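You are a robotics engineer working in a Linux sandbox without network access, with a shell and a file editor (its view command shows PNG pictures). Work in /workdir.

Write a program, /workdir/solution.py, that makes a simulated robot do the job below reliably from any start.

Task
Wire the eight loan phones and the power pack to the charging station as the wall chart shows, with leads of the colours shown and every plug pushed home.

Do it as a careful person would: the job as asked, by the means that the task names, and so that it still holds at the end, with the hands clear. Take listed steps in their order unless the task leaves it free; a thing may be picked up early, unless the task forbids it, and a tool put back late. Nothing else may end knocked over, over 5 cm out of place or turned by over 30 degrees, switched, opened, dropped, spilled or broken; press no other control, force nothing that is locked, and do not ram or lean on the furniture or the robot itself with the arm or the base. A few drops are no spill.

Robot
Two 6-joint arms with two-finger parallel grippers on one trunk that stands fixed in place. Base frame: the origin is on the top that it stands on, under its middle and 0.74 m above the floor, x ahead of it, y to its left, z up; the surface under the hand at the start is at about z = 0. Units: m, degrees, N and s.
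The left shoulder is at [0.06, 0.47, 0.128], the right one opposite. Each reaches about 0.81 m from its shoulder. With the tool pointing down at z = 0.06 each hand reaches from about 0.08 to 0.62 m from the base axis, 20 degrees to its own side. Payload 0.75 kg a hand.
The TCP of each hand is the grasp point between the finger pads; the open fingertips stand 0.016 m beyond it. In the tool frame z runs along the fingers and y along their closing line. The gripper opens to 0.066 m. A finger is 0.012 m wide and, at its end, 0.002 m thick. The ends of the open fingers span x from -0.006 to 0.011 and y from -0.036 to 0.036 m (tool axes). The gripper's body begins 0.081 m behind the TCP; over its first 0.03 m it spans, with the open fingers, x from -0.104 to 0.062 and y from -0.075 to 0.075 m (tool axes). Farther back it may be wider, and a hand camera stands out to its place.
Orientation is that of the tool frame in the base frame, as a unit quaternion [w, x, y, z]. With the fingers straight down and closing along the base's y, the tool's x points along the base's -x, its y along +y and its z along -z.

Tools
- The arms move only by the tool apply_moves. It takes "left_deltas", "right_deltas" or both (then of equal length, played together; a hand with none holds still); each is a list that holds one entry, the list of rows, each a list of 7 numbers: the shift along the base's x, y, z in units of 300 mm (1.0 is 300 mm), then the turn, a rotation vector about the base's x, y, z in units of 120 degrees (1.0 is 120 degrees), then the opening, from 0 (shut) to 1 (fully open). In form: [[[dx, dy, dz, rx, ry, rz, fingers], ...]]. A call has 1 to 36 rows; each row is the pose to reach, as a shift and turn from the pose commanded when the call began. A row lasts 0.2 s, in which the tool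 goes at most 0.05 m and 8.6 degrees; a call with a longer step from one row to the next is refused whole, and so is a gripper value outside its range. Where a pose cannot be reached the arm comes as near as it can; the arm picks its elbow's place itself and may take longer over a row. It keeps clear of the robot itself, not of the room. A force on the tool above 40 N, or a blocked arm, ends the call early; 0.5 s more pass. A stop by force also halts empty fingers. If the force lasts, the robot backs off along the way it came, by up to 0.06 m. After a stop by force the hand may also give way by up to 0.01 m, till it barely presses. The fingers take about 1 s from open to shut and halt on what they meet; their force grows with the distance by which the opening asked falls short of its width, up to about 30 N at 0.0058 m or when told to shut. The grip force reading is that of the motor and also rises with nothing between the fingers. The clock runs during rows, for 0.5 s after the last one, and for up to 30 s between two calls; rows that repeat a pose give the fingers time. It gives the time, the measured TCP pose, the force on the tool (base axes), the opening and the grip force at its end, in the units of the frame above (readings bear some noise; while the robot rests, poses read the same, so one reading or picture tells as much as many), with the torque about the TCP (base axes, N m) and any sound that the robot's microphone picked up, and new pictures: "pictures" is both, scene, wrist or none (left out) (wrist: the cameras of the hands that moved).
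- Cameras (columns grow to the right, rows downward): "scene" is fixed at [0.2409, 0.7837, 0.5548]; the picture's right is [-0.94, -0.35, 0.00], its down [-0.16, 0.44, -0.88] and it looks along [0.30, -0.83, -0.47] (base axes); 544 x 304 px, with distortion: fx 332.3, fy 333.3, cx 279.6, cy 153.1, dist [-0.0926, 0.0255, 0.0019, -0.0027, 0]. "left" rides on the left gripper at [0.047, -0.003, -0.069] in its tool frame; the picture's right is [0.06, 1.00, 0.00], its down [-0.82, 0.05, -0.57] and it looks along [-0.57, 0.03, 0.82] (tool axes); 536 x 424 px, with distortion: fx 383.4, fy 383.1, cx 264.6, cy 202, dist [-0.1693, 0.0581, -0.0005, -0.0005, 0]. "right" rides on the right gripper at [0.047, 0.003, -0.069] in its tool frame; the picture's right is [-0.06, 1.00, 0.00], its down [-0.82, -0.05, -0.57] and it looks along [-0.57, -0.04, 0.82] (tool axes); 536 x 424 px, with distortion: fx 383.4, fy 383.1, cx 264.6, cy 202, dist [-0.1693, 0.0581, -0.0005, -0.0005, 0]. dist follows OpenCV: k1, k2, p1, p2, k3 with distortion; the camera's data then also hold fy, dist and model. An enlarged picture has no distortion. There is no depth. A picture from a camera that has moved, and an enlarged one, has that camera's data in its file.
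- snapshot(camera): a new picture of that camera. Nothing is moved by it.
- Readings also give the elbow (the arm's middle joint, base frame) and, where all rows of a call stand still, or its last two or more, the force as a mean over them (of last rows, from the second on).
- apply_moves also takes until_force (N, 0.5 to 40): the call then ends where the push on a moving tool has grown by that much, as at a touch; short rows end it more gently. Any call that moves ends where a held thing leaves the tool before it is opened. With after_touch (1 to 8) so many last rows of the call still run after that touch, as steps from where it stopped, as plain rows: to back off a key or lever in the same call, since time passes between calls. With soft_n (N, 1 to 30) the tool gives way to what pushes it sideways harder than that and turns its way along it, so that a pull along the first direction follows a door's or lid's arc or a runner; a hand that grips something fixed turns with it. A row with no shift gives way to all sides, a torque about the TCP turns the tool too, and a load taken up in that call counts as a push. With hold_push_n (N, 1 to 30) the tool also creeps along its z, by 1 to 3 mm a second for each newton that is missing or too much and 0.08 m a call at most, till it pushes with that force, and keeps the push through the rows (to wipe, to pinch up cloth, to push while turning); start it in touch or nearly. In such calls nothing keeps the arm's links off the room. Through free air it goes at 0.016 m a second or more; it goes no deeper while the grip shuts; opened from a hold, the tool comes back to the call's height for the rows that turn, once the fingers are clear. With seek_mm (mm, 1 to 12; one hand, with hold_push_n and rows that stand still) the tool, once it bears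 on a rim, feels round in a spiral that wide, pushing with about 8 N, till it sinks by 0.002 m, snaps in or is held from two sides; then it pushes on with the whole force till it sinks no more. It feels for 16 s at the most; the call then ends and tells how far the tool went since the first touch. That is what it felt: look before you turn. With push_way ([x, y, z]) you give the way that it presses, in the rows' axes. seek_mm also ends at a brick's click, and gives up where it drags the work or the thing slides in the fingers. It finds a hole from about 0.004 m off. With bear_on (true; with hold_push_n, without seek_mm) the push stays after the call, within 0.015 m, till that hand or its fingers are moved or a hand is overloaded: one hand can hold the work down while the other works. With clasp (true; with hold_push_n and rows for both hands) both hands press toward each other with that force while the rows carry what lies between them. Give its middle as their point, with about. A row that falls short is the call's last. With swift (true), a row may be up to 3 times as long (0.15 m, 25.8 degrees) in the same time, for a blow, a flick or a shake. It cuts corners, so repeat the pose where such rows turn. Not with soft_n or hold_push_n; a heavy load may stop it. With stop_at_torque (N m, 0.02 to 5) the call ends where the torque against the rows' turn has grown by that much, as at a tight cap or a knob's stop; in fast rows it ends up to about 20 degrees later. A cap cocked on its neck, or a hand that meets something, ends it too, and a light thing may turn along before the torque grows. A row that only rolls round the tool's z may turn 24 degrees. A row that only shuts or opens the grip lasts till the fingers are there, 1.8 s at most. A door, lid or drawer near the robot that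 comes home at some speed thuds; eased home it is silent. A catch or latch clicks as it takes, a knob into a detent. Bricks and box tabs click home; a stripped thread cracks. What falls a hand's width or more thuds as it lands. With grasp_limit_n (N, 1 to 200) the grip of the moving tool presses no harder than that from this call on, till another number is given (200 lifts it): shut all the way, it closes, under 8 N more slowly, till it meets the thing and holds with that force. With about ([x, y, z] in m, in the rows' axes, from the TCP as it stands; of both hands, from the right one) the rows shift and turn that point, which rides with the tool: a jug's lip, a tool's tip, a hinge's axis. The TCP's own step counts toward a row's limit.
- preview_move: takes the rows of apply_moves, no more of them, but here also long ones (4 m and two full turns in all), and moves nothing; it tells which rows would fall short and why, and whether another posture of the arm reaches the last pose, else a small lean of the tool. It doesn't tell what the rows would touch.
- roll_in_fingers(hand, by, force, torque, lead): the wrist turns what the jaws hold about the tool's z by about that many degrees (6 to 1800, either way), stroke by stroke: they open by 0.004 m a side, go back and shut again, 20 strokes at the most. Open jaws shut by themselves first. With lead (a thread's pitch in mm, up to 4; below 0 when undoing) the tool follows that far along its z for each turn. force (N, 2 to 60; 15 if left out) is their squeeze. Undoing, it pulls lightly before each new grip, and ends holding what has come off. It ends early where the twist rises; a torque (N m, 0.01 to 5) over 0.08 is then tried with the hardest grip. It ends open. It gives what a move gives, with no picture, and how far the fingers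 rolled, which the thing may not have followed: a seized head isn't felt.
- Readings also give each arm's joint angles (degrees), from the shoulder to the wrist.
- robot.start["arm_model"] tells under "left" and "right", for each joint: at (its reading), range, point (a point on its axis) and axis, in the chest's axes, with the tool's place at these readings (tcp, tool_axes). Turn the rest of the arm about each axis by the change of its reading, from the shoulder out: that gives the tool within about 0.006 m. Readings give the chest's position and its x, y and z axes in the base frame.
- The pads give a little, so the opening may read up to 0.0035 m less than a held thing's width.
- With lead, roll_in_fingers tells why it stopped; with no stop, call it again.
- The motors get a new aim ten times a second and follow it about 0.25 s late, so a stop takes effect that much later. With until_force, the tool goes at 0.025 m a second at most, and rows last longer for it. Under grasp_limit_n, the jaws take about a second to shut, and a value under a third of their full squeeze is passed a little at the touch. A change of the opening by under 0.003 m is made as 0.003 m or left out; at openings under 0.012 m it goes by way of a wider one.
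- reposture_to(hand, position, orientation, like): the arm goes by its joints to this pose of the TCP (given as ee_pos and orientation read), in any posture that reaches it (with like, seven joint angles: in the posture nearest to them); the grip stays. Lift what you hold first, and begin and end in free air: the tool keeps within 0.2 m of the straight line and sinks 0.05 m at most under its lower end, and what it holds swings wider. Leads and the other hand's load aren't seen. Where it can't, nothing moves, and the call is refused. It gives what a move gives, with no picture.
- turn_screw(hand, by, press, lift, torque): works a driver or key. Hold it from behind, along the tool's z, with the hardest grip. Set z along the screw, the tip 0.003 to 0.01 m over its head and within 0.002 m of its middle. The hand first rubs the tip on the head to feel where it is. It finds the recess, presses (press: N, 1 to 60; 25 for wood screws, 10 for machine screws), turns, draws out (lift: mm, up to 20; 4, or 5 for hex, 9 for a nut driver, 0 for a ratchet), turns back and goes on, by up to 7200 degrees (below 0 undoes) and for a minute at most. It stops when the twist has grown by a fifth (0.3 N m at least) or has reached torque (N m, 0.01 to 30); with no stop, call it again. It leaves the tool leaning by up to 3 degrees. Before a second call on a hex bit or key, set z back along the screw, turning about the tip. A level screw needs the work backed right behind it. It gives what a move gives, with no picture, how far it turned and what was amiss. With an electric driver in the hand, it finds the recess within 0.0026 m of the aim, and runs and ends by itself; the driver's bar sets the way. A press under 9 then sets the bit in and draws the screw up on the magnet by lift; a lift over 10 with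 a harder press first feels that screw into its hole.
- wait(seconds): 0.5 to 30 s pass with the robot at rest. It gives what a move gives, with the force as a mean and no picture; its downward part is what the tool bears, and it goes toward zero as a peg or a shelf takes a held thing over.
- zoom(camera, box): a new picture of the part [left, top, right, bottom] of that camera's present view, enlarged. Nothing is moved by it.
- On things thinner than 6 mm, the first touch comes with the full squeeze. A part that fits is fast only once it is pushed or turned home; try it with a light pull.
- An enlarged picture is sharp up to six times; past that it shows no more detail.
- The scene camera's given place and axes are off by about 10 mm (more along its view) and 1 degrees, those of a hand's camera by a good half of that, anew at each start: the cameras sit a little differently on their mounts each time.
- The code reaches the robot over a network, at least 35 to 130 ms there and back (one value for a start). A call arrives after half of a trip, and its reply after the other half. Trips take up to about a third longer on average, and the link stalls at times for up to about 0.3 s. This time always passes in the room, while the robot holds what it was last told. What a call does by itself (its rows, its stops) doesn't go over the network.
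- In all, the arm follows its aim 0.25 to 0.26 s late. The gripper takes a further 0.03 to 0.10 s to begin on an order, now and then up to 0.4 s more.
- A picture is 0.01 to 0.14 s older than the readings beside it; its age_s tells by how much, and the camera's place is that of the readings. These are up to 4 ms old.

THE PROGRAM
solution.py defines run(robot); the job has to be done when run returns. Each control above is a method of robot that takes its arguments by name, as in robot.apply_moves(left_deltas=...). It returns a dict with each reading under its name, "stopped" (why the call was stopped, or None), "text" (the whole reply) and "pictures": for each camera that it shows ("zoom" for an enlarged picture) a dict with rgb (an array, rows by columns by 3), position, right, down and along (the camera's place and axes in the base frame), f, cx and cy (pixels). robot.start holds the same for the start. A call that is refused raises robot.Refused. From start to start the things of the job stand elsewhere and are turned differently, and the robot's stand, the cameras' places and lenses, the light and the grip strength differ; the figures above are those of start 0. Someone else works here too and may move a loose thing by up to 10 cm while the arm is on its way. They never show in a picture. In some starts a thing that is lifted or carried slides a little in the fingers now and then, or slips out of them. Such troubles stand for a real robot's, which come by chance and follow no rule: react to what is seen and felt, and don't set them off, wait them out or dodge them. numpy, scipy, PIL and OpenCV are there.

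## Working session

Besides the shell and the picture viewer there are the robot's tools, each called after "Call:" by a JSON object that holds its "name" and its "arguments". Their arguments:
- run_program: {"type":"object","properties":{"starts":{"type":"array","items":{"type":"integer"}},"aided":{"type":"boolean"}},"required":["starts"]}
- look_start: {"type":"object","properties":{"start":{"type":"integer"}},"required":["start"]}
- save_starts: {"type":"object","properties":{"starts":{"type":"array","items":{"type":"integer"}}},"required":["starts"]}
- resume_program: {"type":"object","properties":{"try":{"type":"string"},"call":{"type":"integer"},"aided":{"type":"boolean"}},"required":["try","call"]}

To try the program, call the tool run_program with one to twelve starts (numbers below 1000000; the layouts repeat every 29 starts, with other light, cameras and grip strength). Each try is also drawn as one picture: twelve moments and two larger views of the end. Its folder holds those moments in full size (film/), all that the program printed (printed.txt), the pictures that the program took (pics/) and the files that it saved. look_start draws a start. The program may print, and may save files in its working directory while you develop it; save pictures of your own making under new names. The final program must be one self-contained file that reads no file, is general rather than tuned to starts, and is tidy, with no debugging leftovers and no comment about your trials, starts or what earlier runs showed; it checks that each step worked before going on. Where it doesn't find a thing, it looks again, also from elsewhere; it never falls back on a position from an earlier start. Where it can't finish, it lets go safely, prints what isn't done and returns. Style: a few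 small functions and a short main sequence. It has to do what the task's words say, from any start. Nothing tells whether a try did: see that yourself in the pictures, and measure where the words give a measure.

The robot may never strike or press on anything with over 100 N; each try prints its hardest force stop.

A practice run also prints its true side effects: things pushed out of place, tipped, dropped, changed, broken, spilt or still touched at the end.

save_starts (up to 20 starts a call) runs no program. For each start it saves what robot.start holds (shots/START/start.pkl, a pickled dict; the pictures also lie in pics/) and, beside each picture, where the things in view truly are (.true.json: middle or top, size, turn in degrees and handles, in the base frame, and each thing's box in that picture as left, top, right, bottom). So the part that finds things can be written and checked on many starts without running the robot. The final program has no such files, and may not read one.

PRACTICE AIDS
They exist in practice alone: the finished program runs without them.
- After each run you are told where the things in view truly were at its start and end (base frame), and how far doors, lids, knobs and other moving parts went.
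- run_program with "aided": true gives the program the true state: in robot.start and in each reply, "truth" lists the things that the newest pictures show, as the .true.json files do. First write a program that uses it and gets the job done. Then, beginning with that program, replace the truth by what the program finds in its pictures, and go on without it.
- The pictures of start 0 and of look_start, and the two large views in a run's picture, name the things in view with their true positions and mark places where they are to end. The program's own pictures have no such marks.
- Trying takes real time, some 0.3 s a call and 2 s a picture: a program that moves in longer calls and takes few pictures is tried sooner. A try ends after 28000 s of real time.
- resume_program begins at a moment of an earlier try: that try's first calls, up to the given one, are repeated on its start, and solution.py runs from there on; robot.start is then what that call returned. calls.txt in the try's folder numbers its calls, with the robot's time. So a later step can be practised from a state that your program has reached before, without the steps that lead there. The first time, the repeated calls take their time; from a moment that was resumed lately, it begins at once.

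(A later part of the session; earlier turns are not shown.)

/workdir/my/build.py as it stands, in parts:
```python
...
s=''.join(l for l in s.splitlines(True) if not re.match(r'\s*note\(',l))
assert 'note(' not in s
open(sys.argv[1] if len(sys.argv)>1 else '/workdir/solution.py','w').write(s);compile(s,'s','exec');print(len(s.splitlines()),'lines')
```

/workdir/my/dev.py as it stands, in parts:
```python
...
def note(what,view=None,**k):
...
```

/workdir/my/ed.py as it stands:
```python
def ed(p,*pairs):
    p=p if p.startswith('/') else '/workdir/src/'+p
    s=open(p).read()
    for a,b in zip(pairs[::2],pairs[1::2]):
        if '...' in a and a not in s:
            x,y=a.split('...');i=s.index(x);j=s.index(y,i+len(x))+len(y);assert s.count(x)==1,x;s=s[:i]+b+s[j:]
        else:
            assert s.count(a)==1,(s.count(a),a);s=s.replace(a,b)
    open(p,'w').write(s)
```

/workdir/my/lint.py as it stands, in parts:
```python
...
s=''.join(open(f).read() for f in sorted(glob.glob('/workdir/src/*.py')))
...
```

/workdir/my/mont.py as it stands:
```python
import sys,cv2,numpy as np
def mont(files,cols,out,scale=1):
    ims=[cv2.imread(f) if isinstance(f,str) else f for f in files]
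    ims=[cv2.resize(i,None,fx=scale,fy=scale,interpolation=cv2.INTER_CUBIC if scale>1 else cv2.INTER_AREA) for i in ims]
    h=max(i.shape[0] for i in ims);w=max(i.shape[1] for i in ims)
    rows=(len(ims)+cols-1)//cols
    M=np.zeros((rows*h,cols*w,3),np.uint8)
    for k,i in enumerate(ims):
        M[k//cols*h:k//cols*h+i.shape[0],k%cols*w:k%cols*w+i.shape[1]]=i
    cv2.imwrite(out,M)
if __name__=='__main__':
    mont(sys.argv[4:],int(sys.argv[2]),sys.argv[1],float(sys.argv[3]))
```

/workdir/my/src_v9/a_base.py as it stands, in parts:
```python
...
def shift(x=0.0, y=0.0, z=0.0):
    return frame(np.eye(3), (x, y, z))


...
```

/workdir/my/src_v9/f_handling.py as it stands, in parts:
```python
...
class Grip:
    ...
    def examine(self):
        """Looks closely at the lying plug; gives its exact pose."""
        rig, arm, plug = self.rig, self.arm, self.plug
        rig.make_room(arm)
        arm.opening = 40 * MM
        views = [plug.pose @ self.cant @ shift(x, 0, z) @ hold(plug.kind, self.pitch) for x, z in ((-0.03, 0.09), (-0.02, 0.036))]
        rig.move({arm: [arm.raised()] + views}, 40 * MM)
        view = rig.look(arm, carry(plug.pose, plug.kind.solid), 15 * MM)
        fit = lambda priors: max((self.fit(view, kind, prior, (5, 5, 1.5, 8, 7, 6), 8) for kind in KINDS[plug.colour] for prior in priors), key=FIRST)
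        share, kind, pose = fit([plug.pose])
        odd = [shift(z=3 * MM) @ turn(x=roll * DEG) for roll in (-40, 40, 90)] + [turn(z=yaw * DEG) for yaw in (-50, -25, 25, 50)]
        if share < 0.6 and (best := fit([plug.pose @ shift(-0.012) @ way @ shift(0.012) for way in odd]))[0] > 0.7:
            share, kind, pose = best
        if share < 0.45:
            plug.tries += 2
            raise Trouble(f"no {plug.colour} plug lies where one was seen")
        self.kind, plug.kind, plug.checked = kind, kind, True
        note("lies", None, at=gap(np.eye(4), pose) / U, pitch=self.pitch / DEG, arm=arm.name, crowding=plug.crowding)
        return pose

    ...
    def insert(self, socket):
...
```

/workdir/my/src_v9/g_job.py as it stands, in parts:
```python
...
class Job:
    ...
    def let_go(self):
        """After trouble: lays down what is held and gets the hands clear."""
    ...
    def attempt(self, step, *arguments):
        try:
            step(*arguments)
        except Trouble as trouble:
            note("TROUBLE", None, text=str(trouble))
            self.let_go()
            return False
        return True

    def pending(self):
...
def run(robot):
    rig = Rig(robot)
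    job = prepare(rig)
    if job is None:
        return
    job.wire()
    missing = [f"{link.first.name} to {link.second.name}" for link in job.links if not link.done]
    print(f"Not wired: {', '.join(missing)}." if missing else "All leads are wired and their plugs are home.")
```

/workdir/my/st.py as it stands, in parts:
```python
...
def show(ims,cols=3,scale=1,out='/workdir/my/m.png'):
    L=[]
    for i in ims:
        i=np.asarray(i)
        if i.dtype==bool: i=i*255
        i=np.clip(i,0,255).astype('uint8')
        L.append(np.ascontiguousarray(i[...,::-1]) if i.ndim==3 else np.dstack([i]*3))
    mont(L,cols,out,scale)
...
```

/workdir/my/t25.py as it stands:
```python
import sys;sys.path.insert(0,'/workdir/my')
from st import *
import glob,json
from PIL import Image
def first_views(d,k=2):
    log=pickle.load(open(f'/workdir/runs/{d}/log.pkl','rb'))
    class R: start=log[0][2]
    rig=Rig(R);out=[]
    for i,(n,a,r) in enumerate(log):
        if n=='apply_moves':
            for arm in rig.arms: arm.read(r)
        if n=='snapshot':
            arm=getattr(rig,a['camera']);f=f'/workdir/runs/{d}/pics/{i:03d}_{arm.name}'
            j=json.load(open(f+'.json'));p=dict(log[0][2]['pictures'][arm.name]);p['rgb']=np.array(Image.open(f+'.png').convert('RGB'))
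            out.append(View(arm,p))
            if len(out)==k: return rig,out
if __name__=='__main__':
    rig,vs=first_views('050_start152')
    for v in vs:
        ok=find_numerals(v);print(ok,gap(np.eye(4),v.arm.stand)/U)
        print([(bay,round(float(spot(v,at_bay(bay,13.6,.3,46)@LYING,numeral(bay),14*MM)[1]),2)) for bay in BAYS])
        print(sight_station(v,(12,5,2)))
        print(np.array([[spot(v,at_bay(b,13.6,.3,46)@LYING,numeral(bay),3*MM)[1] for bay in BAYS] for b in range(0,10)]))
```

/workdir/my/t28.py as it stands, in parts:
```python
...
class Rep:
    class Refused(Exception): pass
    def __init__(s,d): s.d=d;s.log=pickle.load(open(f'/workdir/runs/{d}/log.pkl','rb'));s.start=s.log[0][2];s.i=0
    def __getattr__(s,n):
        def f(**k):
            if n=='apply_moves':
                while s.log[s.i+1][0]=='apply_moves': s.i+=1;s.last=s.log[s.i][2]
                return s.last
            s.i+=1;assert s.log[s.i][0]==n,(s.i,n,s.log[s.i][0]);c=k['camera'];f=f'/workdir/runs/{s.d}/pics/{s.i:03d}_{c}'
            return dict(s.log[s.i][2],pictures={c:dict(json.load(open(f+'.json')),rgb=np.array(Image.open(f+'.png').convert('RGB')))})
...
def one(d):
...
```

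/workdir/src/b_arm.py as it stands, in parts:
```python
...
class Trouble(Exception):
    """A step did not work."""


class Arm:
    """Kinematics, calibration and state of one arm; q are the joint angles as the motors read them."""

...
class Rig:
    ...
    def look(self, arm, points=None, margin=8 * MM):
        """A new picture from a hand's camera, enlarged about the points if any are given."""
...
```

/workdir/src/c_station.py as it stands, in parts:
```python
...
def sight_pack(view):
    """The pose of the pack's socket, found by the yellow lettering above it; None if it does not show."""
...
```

```bash
cd /workdir/my; python - <<'E'
from ed import ed
ed('/workdir/my/t28.py',"f=f'/workdir/runs/{s.d}/pics/{s.i:03d}_{c}'","f=s.f.pop(0)[:-4];assert c in f","s.start=s.log[0][2];s.i=0","s.start=s.log[0][2];s.i=0;s.f=sorted(glob.glob(f'/workdir/runs/{d}/pics/0??_*.png'))[3:]")
E
python t28.py
```

```text
029_start21 0 8.8/3.0 0 11.9/3.2 2w3w1r5r4r7r8w6w 1 0.96
029_start4 0 5.1/2.1 0 13.3/3.4 2w3w1r5r4r7r8w6w 1 0.96
045_start22 0 9.2/2.7 0 11.6/3.0 2w3w1r5r4r7r8w6w 1 0.96
045_start0 0 8.9/3.0 0 13.3/3.5 2w3w1r5r4r7r8w6w 1 0.96
045_start26 0 9.0/3.1 0 12.1/3.3 2w3w1r5r4r7r8w6w 1 0.96
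045_start3 0 9.3/2.9 0 12.5/3.5 2w3w1r5r4r7r8w6w 1 0.96
045_start7 0 9.9/2.9 0 12.7/3.7 2w3w1r5r4r7r8w6w 1 0.96
045_start9 0 9.9/3.1 0 11.7/3.7 2w3w1r5r4r7r8w6w 1 0.96
035_start10 0 8.2/3.0 0 12.7/3.4 2w3w1r5r4r7r8w6w 1 0.96
045_start11 0 7.8/2.8 0 11.3/3.1 2w3w1r5r4r7r8w6w 1 0.96
035_start12 0 8.6/3.0 0 14.6/4.0 2w3w1r5r4r7r8w6w 1 0.96
037_start13 0 8.2/2.8 0 13.0/3.6 2w3w1r5r4r7r8w6w 1 0.96
045_start14 0 9.5/2.8 0 12.7/3.4 2w3w1r5r4r7r8w6w 1 0.97
035_start15 0 9.4/2.9 0 12.4/3.3 2w3w1r5r4r7r8w6w 1 0.97
037_start17 0 9.4/3.0 0 11.0/3.1 2w3w1r5r4r7r8w6w 1 0.96
035_start18 0 7.8/3.0 0 12.1/3.4 2w3w1r5r4r7r8w6w 1 0.95
035_start19 0 10.0/2.9 0 13.1/3.4 2w3w1r5r4r7r8w6w 1 0.95
035_start2 0 9.7/2.8 0 11.7/3.4 2w3w1r5r4r7r8w6w 1 0.97
045_start1 0 6.2/1.9 0 13.3/3.6 2w3w1r5r4r7r8w6w 1 0.97
045_start23 0 8.7/2.9 0 11.7/3.2 2w3w1r5r4r7r8w6w 1 0.96
037_start24 0 8.2/2.4 0 10.1/3.4 2w3w1r5r4r7r8w6w 1 0.95
045_start25 0 8.8/2.8 0 13.2/3.5 2w3w1r5r4r7r8w6w 1 0.96
037_start27 0 8.2/2.9 0 14.0/3.6 2w3w1r5r4r7r8w6w 1 0.95
037_start28 0 8.9/2.7 0 10.8/3.0 2w3w1r5r4r7r8w6w 1 0.90
045_start8 0 9.1/2.7 0 13.8/3.2 2w3w1r5r4r7r8w6w 1 0.96
047_start118 0 8.8/2.8 0 11.2/3.2 2w3w1r5r4r7r8w6w 1 0.95
047_start120 0 4.9/1.9 0 12.1/3.3 2w3w1r5r4r7r8w6w 1 0.97
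047_start121 0 8.1/2.6 0 11.7/3.3 2w3w1r5r4r7r8w6w 1 0.96
047_start122 0 9.4/3.0 0 12.7/3.5 2w3w1r5r4r7r8w6w 1 0.96
047_start126 0 8.9/2.6 0 11.9/3.5 2w3w1r5r4r7r8w6w 1 0.96
047_start128 0 9.6/2.8 0 9.9/3.2 2w3w1r5r4r7r8w6w 1 0.96
047_start131 0 10.1/3.0 0 15.0/3.7 2w3w1r5r4r7r8w6w 1 0.97
047_start132 0 8.1/2.7 0 13.2/3.6 2w3w1r5r4r7r8w6w 1 0.97
047_start134 0 8.8/3.0 0 12.4/3.8 2w3w1r5r4r7r8w6w 1 0.96
047_start135 0 10.0/3.1 0 12.8/3.7 2w3w1r5r4r7r8w6w 1 0.95
047_start138 0 9.1/3.0 0 12.5/3.5 2w3w1r5r4r7r8w6w 1 0.97
047_start142 0 8.5/2.8 0 12.4/3.3 2w3w1r5r4r7r8w6w 1 0.96
048_start156 0 9.1/2.8 0 11.9/3.3 2w3w1r5r4r7r8w6w 1 0.96
048_start158 0 10.5/2.8 0 12.5/3.4 2w3w1r5r4r7r8w6w 1 0.97
048_start159 0 8.7/2.9 0 12.5/3.3 2w3w1r5r4r7r8w6w 1 0.97
048_start162 0 8.5/3.0 0 12.7/3.6 2w3w1r5r4r7r8w6w 1 0.97
048_start165 0 8.2/2.6 0 12.5/3.5 2w3w1r5r4r7r8w6w 1 0.97
048_start166 0 8.1/3.0 0 10.3/3.4 2w3w1r5r4r7r8w6w 1 0.97
048_start167 0 8.8/2.8 0 12.6/3.2 2w3w1r5r4r7r8w6w 1 0.96
048_start169 0 10.1/2.8 0 10.8/3.2 2w3w1r5r4r7r8w6w 1 0.95
048_start171 0 9.3/3.1 0 13.6/3.6 2w3w1r5r4r7r8w6w 1 0.96
048_start172 0 9.2/2.7 0 12.5/3.5 2w3w1r5r4r7r8w6w 1 0.97
048_start173 0 9.3/2.8 0 12.1/3.5 2w3w1r5r4r7r8w6w 1 0.96
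050_start152 0 9.8/3.1 0 12.5/3.3 2w3w1r5r4r7r8w6w 1 0.97
```

```bash
cd /workdir/my; cat > t29.py <<'E'
from t28 import *
fn=st.find_numerals
def forced(k):
    def f(view):
        ok=fn(view);w=shift(0,.068*k*view.arm.side);view.pose=w@view.pose;view.arm.stand=w@view.arm.stand;return ok
    return f
for k in (1,-1,-2):
    st.find_numerals=forced(k)
    for d in ('050_start152','047_start120'): print(k,one(d))
E
python t29.py; grep -n "view :=\|\.name\b" ../src/*.py | grep -v "note(" | cut -c1-170
```

```text
1 050_start152AssertionError()[]
1 047_start120 1 4.9/1.9 -1 12.2/3.4 2w3w1r5r4r7r8w6w 1 0.97
-1 050_start152 -1 9.8/3.1 1 12.5/3.3 2w3w1r5r4r7r8w6w 1 0.97
-1 047_start120 -1 4.9/1.9 1 12.1/3.3 2w3w1r5r4r7r8w6w 1 0.97
-2 050_start152 -2 9.8/3.1 2 12.5/3.3 2w3w1r5r4r7r8w6w 1 0.97
-2 047_start120 -2 4.9/2.1 2 12.1/3.3 2w3w1r5r4r7r8w6w 1 0.97
../src/b_arm.py:21:        self.name, self.side = name, 1 if name == "left" else -1
../src/b_arm.py:96:        get = lambda key: np.array(reply[f"{self.name}_{key}"], float)
../src/b_arm.py:140:                raise Trouble(f"out of the {self.name} arm's reach")
../src/b_arm.py:195:            reply = self.call("apply_moves", **{f"{arm.name}_deltas": arm.rows(rows) for arm, rows in part.items()})
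../src/b_arm.py:235:            picture = self.call("snapshot", camera=arm.name)["pictures"][arm.name]
../src/b_arm.py:241:            picture = self.call("zoom", camera=arm.name, box=[int(side) for side in np.r_[middle - half, middle + half]])["pictures"]["zoom"]
../src/c_station.py:130:            if find_numerals(view := rig.look(arm)) and sight_station(view, (12, 5, 2)):
../src/c_station.py:252:        socket = sight_pack(view := rig.look(arm))
../src/d_plugs.py:10:        self.name, self.body, self.pin, self.radius = name, np.array(body) * MM, np.array(pin) * MM, radius * MM
../src/f_handling.py:257:        raise Trouble(f"the plug did not go into {socket.name}")
../src/g_job.py:152:        raise Trouble(f"the table before {socket.name} is not clear")
../src/g_job.py:295:    missing = [f"{link.first.name} to {link.second.name}" for link in job.links if not link.done]
```

```bash
cd /workdir/my; python - <<'E'
from ed import ed
ed('g_job.py','''        except Trouble as trouble:
            note("TROUBLE", None, text=str(trouble))
            self.let_go()
''','''        except SETBACKS as trouble:
            note("TROUBLE", None, text=str(trouble))
            print(f"Setback: {trouble}.")
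            self.let_go()
''','''        except Trouble as trouble:
            note("TROUBLE", None, text=str(trouble))
            reason = trouble
    print(f"Nothing is wired: {reason}.")
    return None
''','''        except SETBACKS as trouble:
            note("TROUBLE", None, text=str(trouble))
            print(f"Setback: {trouble}.")
    return None
''','''    if job is None:
        return
''','''    if job is None:
        print("Nothing is wired.")
        return
''')
ed('b_arm.py','''    """A step did not work."""
''','''    """A step did not work."""


SETBACKS = Trouble, ValueError, cv2.error   # the last two come of a picture to which nothing can be fitted
''')
ed('f_handling.py','f"no {plug.colour} plug lies where one was seen"','f"no {plug.colour} {plug.kind.name} plug lies where one was seen"')
ed('/workdir/my/build.py',"assert 'note(' not in s","s=s.replace('sight_pack(view := rig.look(arm))','sight_pack(rig.look(arm))')\nassert 'note(' not in s")
E
python lint.py; python build.py; rm -rf src_v10; cp -r ../src src_v10; cp ../solution.py final_v10.py; cd ..; python -m pyflakes solution.py 2>&1 | head; grep -n -i "open(\|pickle\|trial\|debug\|start 0\|earlier\|print(" solution.py | cut -c1-150; python -c "
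import importlib.util as u;s=u.spec_from_file_location('s','solution.py');m=u.module_from_spec(s);s.loader.exec_module(m);print('ok')"
```

```text
attrs? {'random': 155, 'as_matrix': 273, 'Refused': 356, 'as_rotvec': 42, 'start': 351}
unused ['LABEL', 'SOCKET', 'VOLTS']
1471 lines
python3.13: No module named pyflakes
804:def footprint(kind, yaw):
835:        trials = list(itertools.product(KINDS[colour], np.arange(-180, 180, 6) * DEG))
836:        shapes = np.array([footprint(*trial) for trial in trials])
837:        handicap = np.float32([25 * (1 - np.cos(yaw)) for _, yaw in trials])
841:            (kind, yaw), (x, y) = trials[best], ((cols[at], rows[at]) - self.origin) * MM
1430:            print(f"Setback: {trouble}.")
1459:            print(f"Setback: {trouble}.")
1467:        print("Nothing is wired.")
1471:    print(f"Not wired: {', '.join(missing)}." if missing else "All leads are wired and their plugs are home.")
ok
```

Call:
{"name": "run_program", "arguments": {"starts": [174,175,176,177,178,179,180,181,182,183,184,185]}}

```text
start 174: the program ran to its end; ended at 975 s after 522 calls; force stops 4, the hardest at 40 N; side effects: none; picture: runs/051_start174/film.png
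truly, at the start (base frame, m): white lead middle [0.19, 0.213, 0.002]; wide plug middle [0.28, 0.245, 0.004], turned -83.0 degrees; narrow plug middle [0.284, 0.206, 0.004], turned -83.0 degrees; red lead middle [0.275, 0.217, 0.006]; wide plug middle [0.367, 0.234, 0.004], turned -91.0 degrees; narrow plug middle [0.366, 0.194, 0.004], turned -91.0 degrees; white lead middle [0.256, 0.091, 0.002]; wide plug middle [0.333, 0.146, 0.004], turned -67.0 degrees; narrow plug middle [0.349, 0.109, 0.004], turned -67.0 degrees; red lead middle [0.26, 0.034, 0.002]; wide plug middle [0.35, 0.066, 0.004], turned -83.0 degrees; narrow plug middle [0.354, 0.026, 0.004], turned -83.0 degrees; red lead middle [0.247, -0.038, 0.002]; wide plug middle [0.339, -0.011, 0.004], turned -86.0 degrees; narrow plug middle [0.341, -0.05, 0.004], turned -86.0 degrees; white lead middle [0.291, -0.106, 0.002]
truly, at the end (base frame, m): white lead middle [0.388, 0.148, 0.022]; narrow plug middle [0.49, 0.127, 0.067], turned -92.0 degrees; red lead middle [0.398, 0.211, 0.041]; white lead middle [0.389, 0.216, 0.023]; red lead middle [0.388, 0.012, 0.025]; wide plug middle [0.437, 0.061, 0.028], turned -92.0 degrees; narrow plug middle [0.485, -0.009, 0.067], turned -92.0 degrees; red lead middle [0.386, 0.053, 0.045]; wide plug middle [0.435, -0.007, 0.028], turned -92.0 degrees; narrow plug middle [0.488, 0.059, 0.067], turned -92.0 degrees; white lead middle [0.38, -0.191, 0.023]; wide plug middle [0.431, -0.143, 0.028], turned -92.0 degrees; narrow plug middle [0.479, -0.213, 0.067], turned -92.0 degrees; white lead middle [0.386, -0.127, 0.038]; wide plug middle [0.429, -0.211, 0.028], turned -92.0 degrees; red lead middle [0.382, -0.127, 0.023]
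All leads are wired and their plugs are home.

start 175: the program ran to its end; ended at 1097 s after 587 calls; force stops 2, the hardest at 40 N; side effects: none; picture: runs/051_start175/film.png
truly, at the start (base frame, m): white lead middle [0.169, 0.268, 0.002]; wide plug middle [0.263, 0.28, 0.004], turned -96.0 degrees; narrow plug middle [0.259, 0.24, 0.004], turned -96.0 degrees; red lead middle [0.261, 0.214, 0.002]; wide plug middle [0.334, 0.277, 0.004], turned -84.0 degrees; narrow plug middle [0.337, 0.238, 0.004], turned -84.0 degrees; white lead middle [0.211, 0.125, 0.002]; wide plug middle [0.303, 0.15, 0.004], turned -88.0 degrees; narrow plug middle [0.304, 0.11, 0.004], turned -88.0 degrees; red lead middle [0.229, 0.057, 0.002]; wide plug middle [0.324, 0.066, 0.004], turned -97.0 degrees; narrow plug middle [0.319, 0.026, 0.004], turned -97.0 degrees; red lead middle [0.25, -0.033, 0.002]; wide plug middle [0.343, -0.012, 0.004], turned -90.0 degrees; narrow plug middle [0.343, -0.052, 0.004], turned -90.0 degrees; white lead middle [0.243, -0.109, 0.002]
truly, at the end (base frame, m): white lead middle [0.321, 0.208, 0.022]; wide plug middle [0.37, 0.261, 0.028], turned -88.0 degrees; narrow plug middle [0.423, 0.195, 0.067], turned -87.0 degrees; red lead middle [0.349, -0.024, 0.026]; wide plug middle [0.381, 0.058, 0.028], turned -87.0 degrees; narrow plug middle [0.433, -0.007, 0.069], turned -87.0 degrees; white lead middle [0.323, 0.142, 0.022]; wide plug middle [0.374, 0.193, 0.028], turned -87.0 degrees; narrow plug middle [0.427, 0.129, 0.067], turned -87.0 degrees; red lead middle [0.327, 0.206, 0.038]; wide plug middle [0.377, 0.126, 0.028], turned -87.0 degrees; narrow plug middle [0.42, 0.263, 0.067], turned -87.0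 degrees; red lead middle [0.331, 0.047, 0.042]; wide plug middle [0.384, -0.011, 0.028], turned -87.0 degrees; narrow plug middle [0.431, 0.06, 0.067], turned -87.0 degrees; white lead middle [0.342, -0.199, 0.024]
All leads are wired and their plugs are home.

start 176: the program ran to its end; ended at 1022 s after 562 calls; force stops 1, the hardest at 40 N; side effects: none; picture: runs/051_start176/film.png
truly, at the start (base frame, m): white lead middle [0.277, 0.353, 0.002]; wide plug middle [0.369, 0.377, 0.004], turned -87.0 degrees; narrow plug middle [0.371, 0.337, 0.004], turned -87.0 degrees; red lead middle [0.246, 0.266, 0.002]; wide plug middle [0.341, 0.272, 0.004], turned -99.0 degrees; narrow plug middle [0.334, 0.233, 0.004], turned -99.0 degrees; white lead middle [0.286, 0.169, 0.002]; wide plug middle [0.377, 0.195, 0.004], turned -86.0 degrees; narrow plug middle [0.379, 0.155, 0.004], turned -86.0 degrees; red lead middle [0.288, 0.095, 0.002]; wide plug middle [0.38, 0.116, 0.004], turned -90.0 degrees; narrow plug middle [0.38, 0.076, 0.004], turned -90.0 degrees; red lead middle [0.267, 0.02, 0.002]; wide plug middle [0.36, 0.04, 0.004], turned -90.0 degrees; narrow plug middle [0.359, 0.0, 0.004], turned -90.0 degrees; white lead middle [0.285, -0.051, 0.002]
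truly, at the end (base frame, m): white lead middle [0.363, 0.264, 0.023]; wide plug middle [0.413, 0.316, 0.028], turned -88.0 degrees; narrow plug middle [0.467, 0.251, 0.067], turned -87.0 degrees; red lead middle [0.374, 0.06, 0.022]; wide plug middle [0.424, 0.113, 0.028], turned -87.0 degrees; narrow plug middle [0.478, 0.048, 0.067], turned -87.0 degrees; white lead middle [0.367, 0.197, 0.022]; wide plug middle [0.417, 0.248, 0.028], turned -87.0 degrees; narrow plug middle [0.471, 0.183, 0.067], turned -87.0 degrees; red lead middle [0.377, 0.103, 0.036]; wide plug middle [0.428, 0.045, 0.028], turned -87.0 degrees; narrow plug middle [0.474, 0.115, 0.067], turned -87.0 degrees; red lead middle [0.369, 0.262, 0.039]; wide plug middle [0.42, 0.181, 0.028], turned -89.0 degrees; narrow plug middle [0.463, 0.319, 0.067], turned -87.0 degrees; white lead middle [0.386, -0.142, 0.023]
Setback: the plug has shifted in the fingers.
All leads are wired and their plugs are home.

start 177: the program ran to its end; ended at 923 s after 505 calls; force stops 4, the hardest at 40 N; side effects: none; picture: runs/051_start177/film.png
truly, at the start (base frame, m): white lead middle [0.381, 0.43, 0.002]; wide plug middle [0.476, 0.43, 0.004], turned -102.0 degrees; narrow plug middle [0.467, 0.391, 0.004], turned -102.0 degrees; red lead middle [0.324, 0.291, 0.002]; wide plug middle [0.415, 0.318, 0.004], turned -86.0 degrees; narrow plug middle [0.418, 0.278, 0.004], turned -86.0 degrees; white lead middle [0.255, 0.218, 0.002]; wide plug middle [0.35, 0.209, 0.004], turned -108.0 degrees; narrow plug middle [0.337, 0.171, 0.004], turned -108.0 degrees; red lead middle [0.312, 0.116, 0.002]; wide plug middle [0.407, 0.121, 0.004], turned -99.0 degrees; narrow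 plug middle [0.4, 0.081, 0.004], turned -99.0 degrees; red lead middle [0.232, 0.041, 0.002]; wide plug middle [0.325, 0.057, 0.004], turned -93.0 degrees; narrow plug middle [0.323, 0.017, 0.004], turned -93.0 degrees; white lead middle [0.236, -0.055, 0.002]
truly, at the end (base frame, m): white lead middle [0.402, 0.265, 0.022]; wide plug middle [0.453, 0.316, 0.028], turned -89.0 degrees; narrow plug middle [0.505, 0.249, 0.067], turned -89.0 degrees; red lead middle [0.405, 0.061, 0.022]; wide plug middle [0.456, 0.112, 0.028], turned -89.0 degrees; narrow plug middle [0.507, 0.044, 0.067], turned -89.0 degrees; white lead middle [0.403, 0.197, 0.022]; wide plug middle [0.453, 0.247, 0.028], turned -87.0 degrees; narrow plug middle [0.506, 0.18, 0.067], turned -89.0 degrees; red lead middle [0.408, 0.104, 0.037]; wide plug middle [0.457, 0.044, 0.028], turned -89.0 degrees; narrow plug middle [0.507, 0.113, 0.067], turned -89.0 degrees; red lead middle [0.407, 0.264, 0.039]; wide plug middle [0.455, 0.181, 0.028], turned -91.0 degrees; narrow plug middle [0.504, 0.316, 0.067], turned -89.0 degrees; white lead middle [0.407, -0.144, 0.024]
All leads are wired and their plugs are home.

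start 178: the program ran to its end; ended at 993 s after 527 calls; force stops 3, the hardest at 40 N; side effects: none; picture: runs/051_start178/film.png
truly, at the start (base frame, m): white lead middle [0.297, 0.227, 0.002]; wide plug middle [0.384, 0.265, 0.004], turned -79.0 degrees; narrow plug middle [0.391, 0.225, 0.004], turned -79.0 degrees; red lead middle [0.276, 0.169, 0.002]; wide plug middle [0.369, 0.191, 0.004], turned -90.0 degrees; narrow plug middle [0.369, 0.151, 0.004], turned -90.0 degrees; white lead middle [0.262, 0.059, 0.002]; wide plug middle [0.348, 0.099, 0.004], turned -77.0 degrees; narrow plug middle [0.357, 0.06, 0.004], turned -77.0 degrees; red lead middle [0.252, -0.012, 0.002]; wide plug middle [0.342, 0.019, 0.004], turned -83.0 degrees; narrow plug middle [0.346, -0.021, 0.004], turned -83.0 degrees; red lead middle [0.309, -0.059, 0.002]; wide plug middle [0.403, -0.043, 0.004], turned -93.0 degrees; narrow plug middle [0.401, -0.083, 0.004], turned -93.0 degrees; white lead middle [0.291, -0.171, 0.002]
truly, at the end (base frame, m): white lead middle [0.395, 0.165, 0.023]; wide plug middle [0.449, 0.213, 0.028], turned -91.0 degrees; narrow plug middle [0.497, 0.144, 0.067], turned -91.0 degrees; red lead middle [0.395, -0.044, 0.024]; wide plug middle [0.444, 0.009, 0.028], turned -91.0 degrees; narrow plug middle [0.492, -0.061, 0.067], turned -91.0 degrees; white lead middle [0.394, 0.096, 0.022]; wide plug middle [0.446, 0.145, 0.028], turned -90.0 degrees; narrow plug middle [0.495, 0.076, 0.067], turned -91.0 degrees; red lead middle [0.392, 0.002, 0.042]; wide plug middle [0.442, -0.059, 0.028], turned -92.0 degrees; red lead middle [0.401, 0.161, 0.039]; narrow plug middle [0.498, 0.211, 0.067], turned -91.0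 degrees; white lead middle [0.387, -0.242, 0.024]; wide plug middle [0.439, -0.195, 0.028], turned -91.0 degrees; narrow plug middle [0.487, -0.264, 0.068], turned -92.0 degrees
All leads are wired and their plugs are home.

start 179: the program ran to its end; ended at 925 s after 509 calls; force stops 8, the hardest at 40 N; side effects: none; picture: runs/051_start179/film.png
truly, at the start (base frame, m): white lead middle [0.24, 0.292, 0.002]; wide plug middle [0.326, 0.251, 0.004], turned -129.0 degrees; narrow plug middle [0.3, 0.219, 0.004], turned -129.0 degrees; red lead middle [0.244, 0.167, 0.002]; wide plug middle [0.339, 0.177, 0.004], turned -97.0 degrees; narrow plug middle [0.334, 0.137, 0.004], turned -97.0 degrees; white lead middle [0.283, 0.075, 0.002]; wide plug middle [0.376, 0.096, 0.004], turned -90.0 degrees; narrow plug middle [0.376, 0.056, 0.004], turned -90.0 degrees; red lead middle [0.28, -0.017, 0.002]; wide plug middle [0.371, 0.017, 0.004], turned -78.0 degrees; narrow plug middle [0.373, -0.022, 0.004], turned -81.0 degrees; red lead middle [0.283, -0.08, 0.003]; wide plug middle [0.374, -0.059, 0.004], turned -87.0 degrees; narrow plug middle [0.377, -0.096, 0.004], turned -90.0 degrees; white lead middle [0.259, -0.132, 0.002]
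truly, at the end (base frame, m): white lead middle [0.362, 0.158, 0.023]; red lead middle [0.379, -0.044, 0.023]; wide plug middle [0.428, 0.008, 0.028], turned -85.0 degrees; white lead middle [0.369, 0.089, 0.022]; wide plug middle [0.417, 0.143, 0.028], turned -85.0 degrees; red lead middle [0.379, -0.004, 0.043]; wide plug middle [0.434, -0.06, 0.028], turned -85.0 degrees; narrow plug middle [0.477, 0.012, 0.067], turned -85.0 degrees; red lead middle [0.369, 0.155, 0.04]; wide plug middle [0.422, 0.076, 0.028], turned -86.0 degrees; white lead middle [0.398, -0.25, 0.022]; wide plug middle [0.445, -0.196, 0.028], turned -85.0 degrees; narrow plug middle [0.501, -0.259, 0.067], turned -85.0 degrees; white lead middle [0.398, -0.185, 0.039]; wide plug middle [0.451, -0.263, 0.028], turned -85.0 degrees; red lead middle [0.393, -0.182, 0.023]
All leads are wired and their plugs are home.

start 180: the program ran to its end; ended at 1039 s after 559 calls; force stops 2, the hardest at 40 N; side effects: none; picture: runs/051_start180/film.png
truly, at the start (base frame, m): white lead middle [0.24, 0.386, 0.002]; wide plug middle [0.332, 0.364, 0.004], turned -116.0 degrees; narrow plug middle [0.315, 0.328, 0.004], turned -116.0 degrees; red lead middle [0.169, 0.242, 0.003]; wide plug middle [0.262, 0.263, 0.004], turned -87.0 degrees; narrow plug middle [0.262, 0.223, 0.004], turned -94.0 degrees; white lead middle [0.175, 0.199, 0.003]; wide plug middle [0.267, 0.189, 0.005], turned -111.0 degrees; narrow plug middle [0.256, 0.144, 0.004], turned -113.0 degrees; red lead middle [0.265, 0.118, 0.002]; wide plug middle [0.333, 0.187, 0.004], turned -82.0 degrees; narrow plug middle [0.338, 0.147, 0.004], turned -82.0 degrees; red lead middle [0.197, 0.016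, 0.002]; wide plug middle [0.289, 0.04, 0.004], turned -88.0 degrees; narrow plug middle [0.29, 0.0, 0.004], turned -88.0 degrees; white lead middle [0.181, -0.043, 0.002]
truly, at the end (base frame, m): white lead middle [0.322, 0.242, 0.024]; wide plug middle [0.367, 0.301, 0.028], turned -83.0 degrees; narrow plug middle [0.425, 0.24, 0.067], turned -83.0 degrees; red lead middle [0.344, 0.086, 0.037]; wide plug middle [0.399, 0.031, 0.028], turned -83.0 degrees; narrow plug middle [0.441, 0.104, 0.067], turned -83.0 degrees; white lead middle [0.327, 0.179, 0.027]; wide plug middle [0.374, 0.234, 0.028], turned -83.0 degrees; narrow plug middle [0.433, 0.172, 0.067], turned -83.0 degrees; red lead middle [0.38, 0.016, 0.029]; wide plug middle [0.391, 0.099, 0.028], turned -82.0 degrees; red lead middle [0.324, 0.24, 0.05]; wide plug middle [0.383, 0.166, 0.028], turned -84.0 degrees; narrow plug middle [0.416, 0.307, 0.067], turned -83.0 degrees; white lead middle [0.371, -0.158, 0.024]; wide plug middle [0.415, -0.104, 0.028], turned -83.0 degrees
All leads are wired and their plugs are home.

start 181: the program ran to its end; ended at 1264 s after 644 calls; force stops 1, the hardest at 40 N; side effects: none; picture: runs/051_start181/film.png
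truly, at the start (base frame, m): white lead middle [0.106, 0.316, 0.002]; wide plug middle [0.195, 0.356, 0.004], turned -74.0 degrees; narrow plug middle [0.198, 0.313, 0.004], turned -77.0 degrees; red lead middle [0.133, 0.251, 0.002]; wide plug middle [0.224, 0.275, 0.004], turned -86.0 degrees; narrow plug middle [0.227, 0.239, 0.004], turned -88.0 degrees; white lead middle [0.155, 0.188, 0.002]; wide plug middle [0.249, 0.203, 0.004], turned -93.0 degrees; narrow plug middle [0.246, 0.163, 0.004], turned -93.0 degrees; red lead middle [0.169, 0.175, 0.005]; wide plug middle [0.26, 0.157, 0.011], turned -115.0 degrees; narrow plug middle [0.254, 0.137, 0.004], turned -102.0 degrees; red lead middle [0.201, 0.1, 0.002]; wide plug middle [0.295, 0.081, 0.004], turned -112.0 degrees; narrow plug middle [0.278, 0.045, 0.004], turned -113.0 degrees; white lead middle [0.167, -0.03, 0.002]
truly, at the end (base frame, m): white lead middle [0.283, 0.205, 0.022]; wide plug middle [0.337, 0.252, 0.028], turned -91.0 degrees; narrow plug middle [0.385, 0.183, 0.067], turned -92.0 degrees; red lead middle [0.29, 0.27, 0.038]; wide plug middle [0.333, 0.186, 0.028], turned -94.0 degrees; narrow plug middle [0.389, 0.318, 0.067], turned -91.0 degrees; white lead middle [0.285, 0.272, 0.022]; wide plug middle [0.339, 0.321, 0.028], turned -92.0 degrees; narrow plug middle [0.387, 0.25, 0.067], turned -92.0 degrees; red lead middle [0.277, 0.071, 0.022]; wide plug middle [0.333, 0.117, 0.028], turned -92.0 degrees; narrow plug middle [0.38, 0.047, 0.067], turned -92.0 degrees; red lead middle [0.284, 0.111, 0.038]; wide plug middle [0.33, 0.049, 0.028], turned -92.0 degrees; narrow plug middle [0.383, 0.115, 0.067], turned -92.0 degrees; white lead middle [0.282, -0.072, 0.037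]
Setback: a move was cut short.
Setback: the plug has shifted in the fingers.
All leads are wired and their plugs are home.

start 182: the program ran to its end; ended at 1100 s after 591 calls; force stops 2, the hardest at 40 N; side effects: none; picture: runs/051_start182/film.png
truly, at the start (base frame, m): white lead middle [0.188, 0.223, 0.002]; wide plug middle [0.251, 0.294, 0.004], turned -54.0 degrees; narrow plug middle [0.274, 0.262, 0.004], turned -54.0 degrees; red lead middle [0.258, 0.186, 0.004]; wide plug middle [0.344, 0.226, 0.004], turned -76.0 degrees; narrow plug middle [0.354, 0.187, 0.004], turned -80.0 degrees; white lead middle [0.261, 0.149, 0.002]; wide plug middle [0.36, 0.144, 0.004], turned -102.0 degrees; narrow plug middle [0.338, 0.106, 0.004], turned -100.0 degrees; red lead middle [0.248, 0.045, 0.002]; wide plug middle [0.34, 0.069, 0.004], turned -87.0 degrees; narrow plug middle [0.342, 0.029, 0.004], turned -87.0 degrees; red lead middle [0.239, -0.021, 0.002]; wide plug middle [0.331, -0.002, 0.004], turned -89.0 degrees; narrow plug middle [0.332, -0.037, 0.004], turned -92.0 degrees; white lead middle [0.206, -0.021, 0.005]
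truly, at the end (base frame, m): white lead middle [0.345, 0.213, 0.023]; wide plug middle [0.397, 0.264, 0.028], turned -89.0 degrees; narrow plug middle [0.448, 0.197, 0.067], turned -89.0 degrees; red lead middle [0.353, 0.006, 0.023]; wide plug middle [0.4, 0.061, 0.028], turned -89.0 degrees; narrow plug middle [0.451, -0.007, 0.067], turned -89.0 degrees; white lead middle [0.347, 0.145, 0.022]; wide plug middle [0.397, 0.196, 0.028], turned -88.0 degrees; narrow plug middle [0.448, 0.13, 0.067], turned -92.0 degrees; red lead middle [0.35, 0.211, 0.039]; wide plug middle [0.399, 0.129, 0.028], turned -89.0 degrees; narrow plug middle [0.447, 0.265, 0.067], turned -89.0 degrees; red lead middle [0.351, -0.126, 0.023]; wide plug middle [0.402, -0.076, 0.028], turned -89.0 degrees; narrow plug middle [0.453, -0.143, 0.067], turned -89.0 degrees; white lead middle [0.355, -0.197, 0.023]
Setback: the plug has shifted in the fingers.
All leads are wired and their plugs are home.

start 183: the program ran to its end; ended at 1071 s after 572 calls; force stops 4, the hardest at 40 N; side effects: none; picture: runs/051_start183/film.png
truly, at the start (base frame, m): white lead middle [0.216, 0.281, 0.004]; wide plug middle [0.3, 0.321, 0.004], turned -78.0 degrees; narrow plug middle [0.311, 0.293, 0.004], turned -74.0 degrees; red lead middle [0.269, 0.251, 0.002]; wide plug middle [0.363, 0.266, 0.004], turned -93.0 degrees; narrow plug middle [0.361, 0.226, 0.004], turned -93.0 degrees; white lead middle [0.249, 0.137, 0.002]; wide plug middle [0.335, 0.177, 0.004], turned -77.0 degrees; narrow plug middle [0.343, 0.138, 0.004], turned -77.0 degrees; red lead middle [0.19, 0.068, 0.002]; wide plug middle [0.284, 0.085, 0.004], turned -92.0 degrees; narrow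 plug middle [0.282, 0.045, 0.004], turned -92.0 degrees; red lead middle [0.277, -0.051, 0.002]; wide plug middle [0.343, 0.013, 0.004], turned -64.0 degrees; narrow plug middle [0.371, -0.021, 0.004], turned -61.0 degrees; white lead middle [0.231, -0.075, 0.003]
truly, at the end (base frame, m): white lead middle [0.373, 0.221, 0.022]; wide plug middle [0.427, 0.269, 0.028], turned -93.0 degrees; narrow plug middle [0.474, 0.198, 0.067], turned -93.0 degrees; red lead middle [0.361, 0.02, 0.022]; wide plug middle [0.417, 0.066, 0.028], turned -93.0 degrees; narrow plug middle [0.463, -0.004, 0.067], turned -94.0 degrees; white lead middle [0.369, 0.155, 0.022]; wide plug middle [0.424, 0.201, 0.028], turned -93.0 degrees; narrow plug middle [0.47, 0.131, 0.067], turned -93.0 degrees; red lead middle [0.367, 0.06, 0.041]; wide plug middle [0.413, -0.002, 0.028], turned -93.0 degrees; narrow plug middle [0.467, 0.063, 0.067], turned -93.0 degrees; red lead middle [0.378, 0.22, 0.039]; wide plug middle [0.42, 0.134, 0.028], turned -94.0 degrees; narrow plug middle [0.477, 0.267, 0.067], turned -93.0 degrees; white lead middle [0.354, -0.184, 0.024]
All leads are wired and their plugs are home.

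start 184: the program ran to its end; ended at 1032 s after 549 calls; force stops 4, the hardest at 40 N; side effects: none; picture: runs/051_start184/film.png
truly, at the start (base frame, m): white lead middle [0.228, 0.267, 0.002]; wide plug middle [0.318, 0.296, 0.004], turned -84.0 degrees; narrow plug middle [0.322, 0.256, 0.004], turned -84.0 degrees; red lead middle [0.195, 0.204, 0.002]; wide plug middle [0.289, 0.218, 0.004], turned -94.0 degrees; narrow plug middle [0.286, 0.178, 0.004], turned -94.0 degrees; white lead middle [0.238, 0.117, 0.002]; wide plug middle [0.329, 0.146, 0.004], turned -85.0 degrees; narrow plug middle [0.332, 0.106, 0.004], turned -85.0 degrees; red lead middle [0.233, 0.049, 0.002]; wide plug middle [0.326, 0.07, 0.004], turned -90.0 degrees; narrow plug middle [0.326, 0.03, 0.004], turned -90.0 degrees; red lead middle [0.217, -0.031, 0.002]; wide plug middle [0.31, -0.01, 0.004], turned -90.0 degrees; narrow plug middle [0.31, -0.05, 0.004], turned -90.0 degrees; white lead middle [0.243, -0.104, 0.002]
truly, at the end (base frame, m): white lead middle [0.357, 0.218, 0.022]; wide plug middle [0.41, 0.267, 0.028], turned -92.0 degrees; narrow plug middle [0.458, 0.197, 0.067], turned -92.0 degrees; red lead middle [0.353, 0.012, 0.023]; wide plug middle [0.403, 0.063, 0.028], turned -92.0 degrees; narrow plug middle [0.451, -0.007, 0.067], turned -92.0 degrees; white lead middle [0.354, 0.152, 0.022]; wide plug middle [0.408, 0.199, 0.028], turned -92.0 degrees; narrow plug middle [0.455, 0.129, 0.067], turned -92.0 degrees; red lead middle [0.361, 0.216, 0.038]; wide plug middle [0.405, 0.131, 0.028], turned -92.0 degrees; narrow plug middle [0.46, 0.264, 0.067], turned -92.0 degrees; red lead middle [0.353, 0.057, 0.042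]; wide plug middle [0.4, -0.005, 0.028], turned -93.0 degrees; narrow plug middle [0.453, 0.061, 0.067], turned -92.0 degrees; white lead middle [0.35, -0.124, 0.038]
All leads are wired and their plugs are home.

start 185: the program ran to its end; ended at 1127 s after 598 calls; force stops 3, the hardest at 40 N; side effects: none; picture: runs/051_start185/film.png
truly, at the start (base frame, m): white lead middle [0.23, 0.376, 0.002]; wide plug middle [0.322, 0.349, 0.004], turned -119.0 degrees; narrow plug middle [0.302, 0.314, 0.004], turned -119.0 degrees; red lead middle [0.221, 0.242, 0.004]; wide plug middle [0.313, 0.273, 0.004], turned -82.0 degrees; narrow plug middle [0.313, 0.235, 0.004], turned -86.0 degrees; white lead middle [0.217, 0.19, 0.004]; wide plug middle [0.307, 0.196, 0.005], turned -101.0 degrees; narrow plug middle [0.309, 0.154, 0.004], turned -101.0 degrees; red lead middle [0.217, 0.103, 0.002]; wide plug middle [0.311, 0.118, 0.004], turned -94.0 degrees; narrow plug middle [0.308, 0.078, 0.004], turned -94.0 degrees; red lead middle [0.227, 0.016, 0.002]; wide plug middle [0.319, 0.044, 0.004], turned -86.0 degrees; narrow plug middle [0.321, 0.004, 0.004], turned -86.0 degrees; white lead middle [0.212, -0.064, 0.002]
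truly, at the end (base frame, m): white lead middle [0.33, 0.269, 0.022]; wide plug middle [0.385, 0.316, 0.028], turned -93.0 degrees; narrow plug middle [0.432, 0.245, 0.067], turned -93.0 degrees; red lead middle [0.32, 0.066, 0.022]; wide plug middle [0.376, 0.113, 0.028], turned -93.0 degrees; narrow plug middle [0.422, 0.043, 0.067], turned -93.0 degrees; white lead middle [0.327, 0.202, 0.022]; wide plug middle [0.382, 0.248, 0.028], turned -92.0 degrees; narrow plug middle [0.429, 0.178, 0.067], turned -93.0 degrees; red lead middle [0.328, 0.107, 0.036]; wide plug middle [0.373, 0.044, 0.028], turned -93.0 degrees; narrow plug middle [0.426, 0.109, 0.067], turned -93.0 degrees; red lead middle [0.336, 0.265, 0.038]; wide plug middle [0.379, 0.18, 0.028], turned -93.0 degrees; narrow plug middle [0.435, 0.313, 0.067], turned -92.0 degrees; white lead middle [0.321, -0.075, 0.038]
Setback: the plug has shifted in the fingers.
All leads are wired and their plugs are home.
```

```bash
cd /workdir; ls runs/051_start175 runs/051_start175/film; ls runs/051_start175/pics/*.png | tail -22 | xargs -n1 basename | tr '\n' ' '; cat > my/ends.py <<'E'
import sys;sys.path.insert(0,'/workdir/my')
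from st import *
from PIL import Image
f=sorted(glob.glob(f'/workdir/runs/{sys.argv[1]}/pics/*.png'),key=lambda x:int(os.path.basename(x).split('_')[0]))[-int(sys.argv[2]):]
show([np.array(Image.open(x).convert('RGB').resize((320,253)))[::-1,::-1] for x in f],6,1)
E
python my/ends.py 051_start175 18
```

```text
runs/051_start175:
calls.txt
film
film.png
pics
printed.txt
solution.py

runs/051_start175/film:
00_0s.png
01_33s.png
02_73s.png
03_123s.png
04_180s.png
05_254s.png
06_360s.png
07_510s.png
08_703s.png
09_826s.png
10_968s.png
11_1097s.png
597_zoom.png 599_zoom.png 601_zoom.png 603_zoom.png 605_zoom.png 607_zoom.png 609_zoom.png 611_zoom.png 613_zoom.png 615_zoom.png 618_zoom.png 620_zoom.png 622_zoom.png 626_zoom.png 628_zoom.png 630_zoom.png 632_zoom.png 634_zoom.png 636_zoom.png 638_zoom.png 640_zoom.png 642_zoom.png 
```

View /workdir/my/m.png

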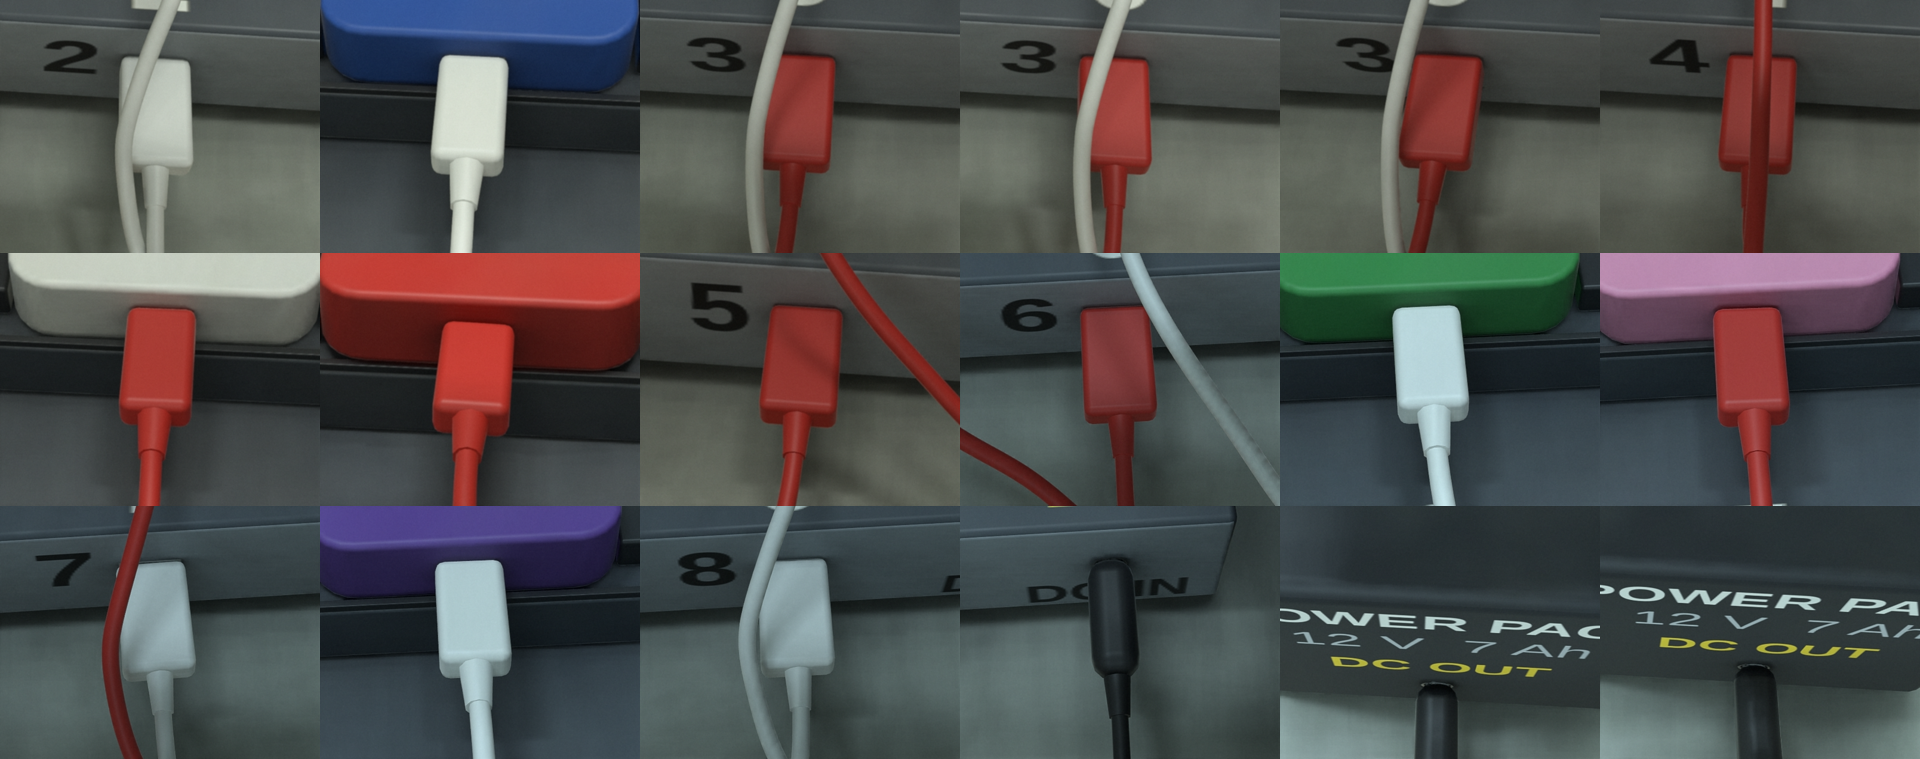

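```bash
cd /workdir; cat > my/ends2.py <<'E'
import sys;sys.path.insert(0,'/workdir/my')
from st import *
from PIL import Image
rows=[];big=[]
for d in sorted(glob.glob(f'/workdir/runs/{sys.argv[1]}_*')):
    f=sorted(glob.glob(d+'/pics/*.png'),key=lambda x:int(os.path.basename(x).split('_')[0]))[-24:]
    rows+=[cv2.resize(np.array(Image.open(x).convert('RGB').resize((536,424)))[::-1,::-1][50:330,160:380],(80,100),interpolation=cv2.INTER_AREA) for x in f]
    big.append(np.array(Image.open(d+'/film.png').convert('RGB')))
show(rows,24,1);print(big[0].shape)
E
python my/ends2.py 051
```

```text
(1000, 1280, 3)
```

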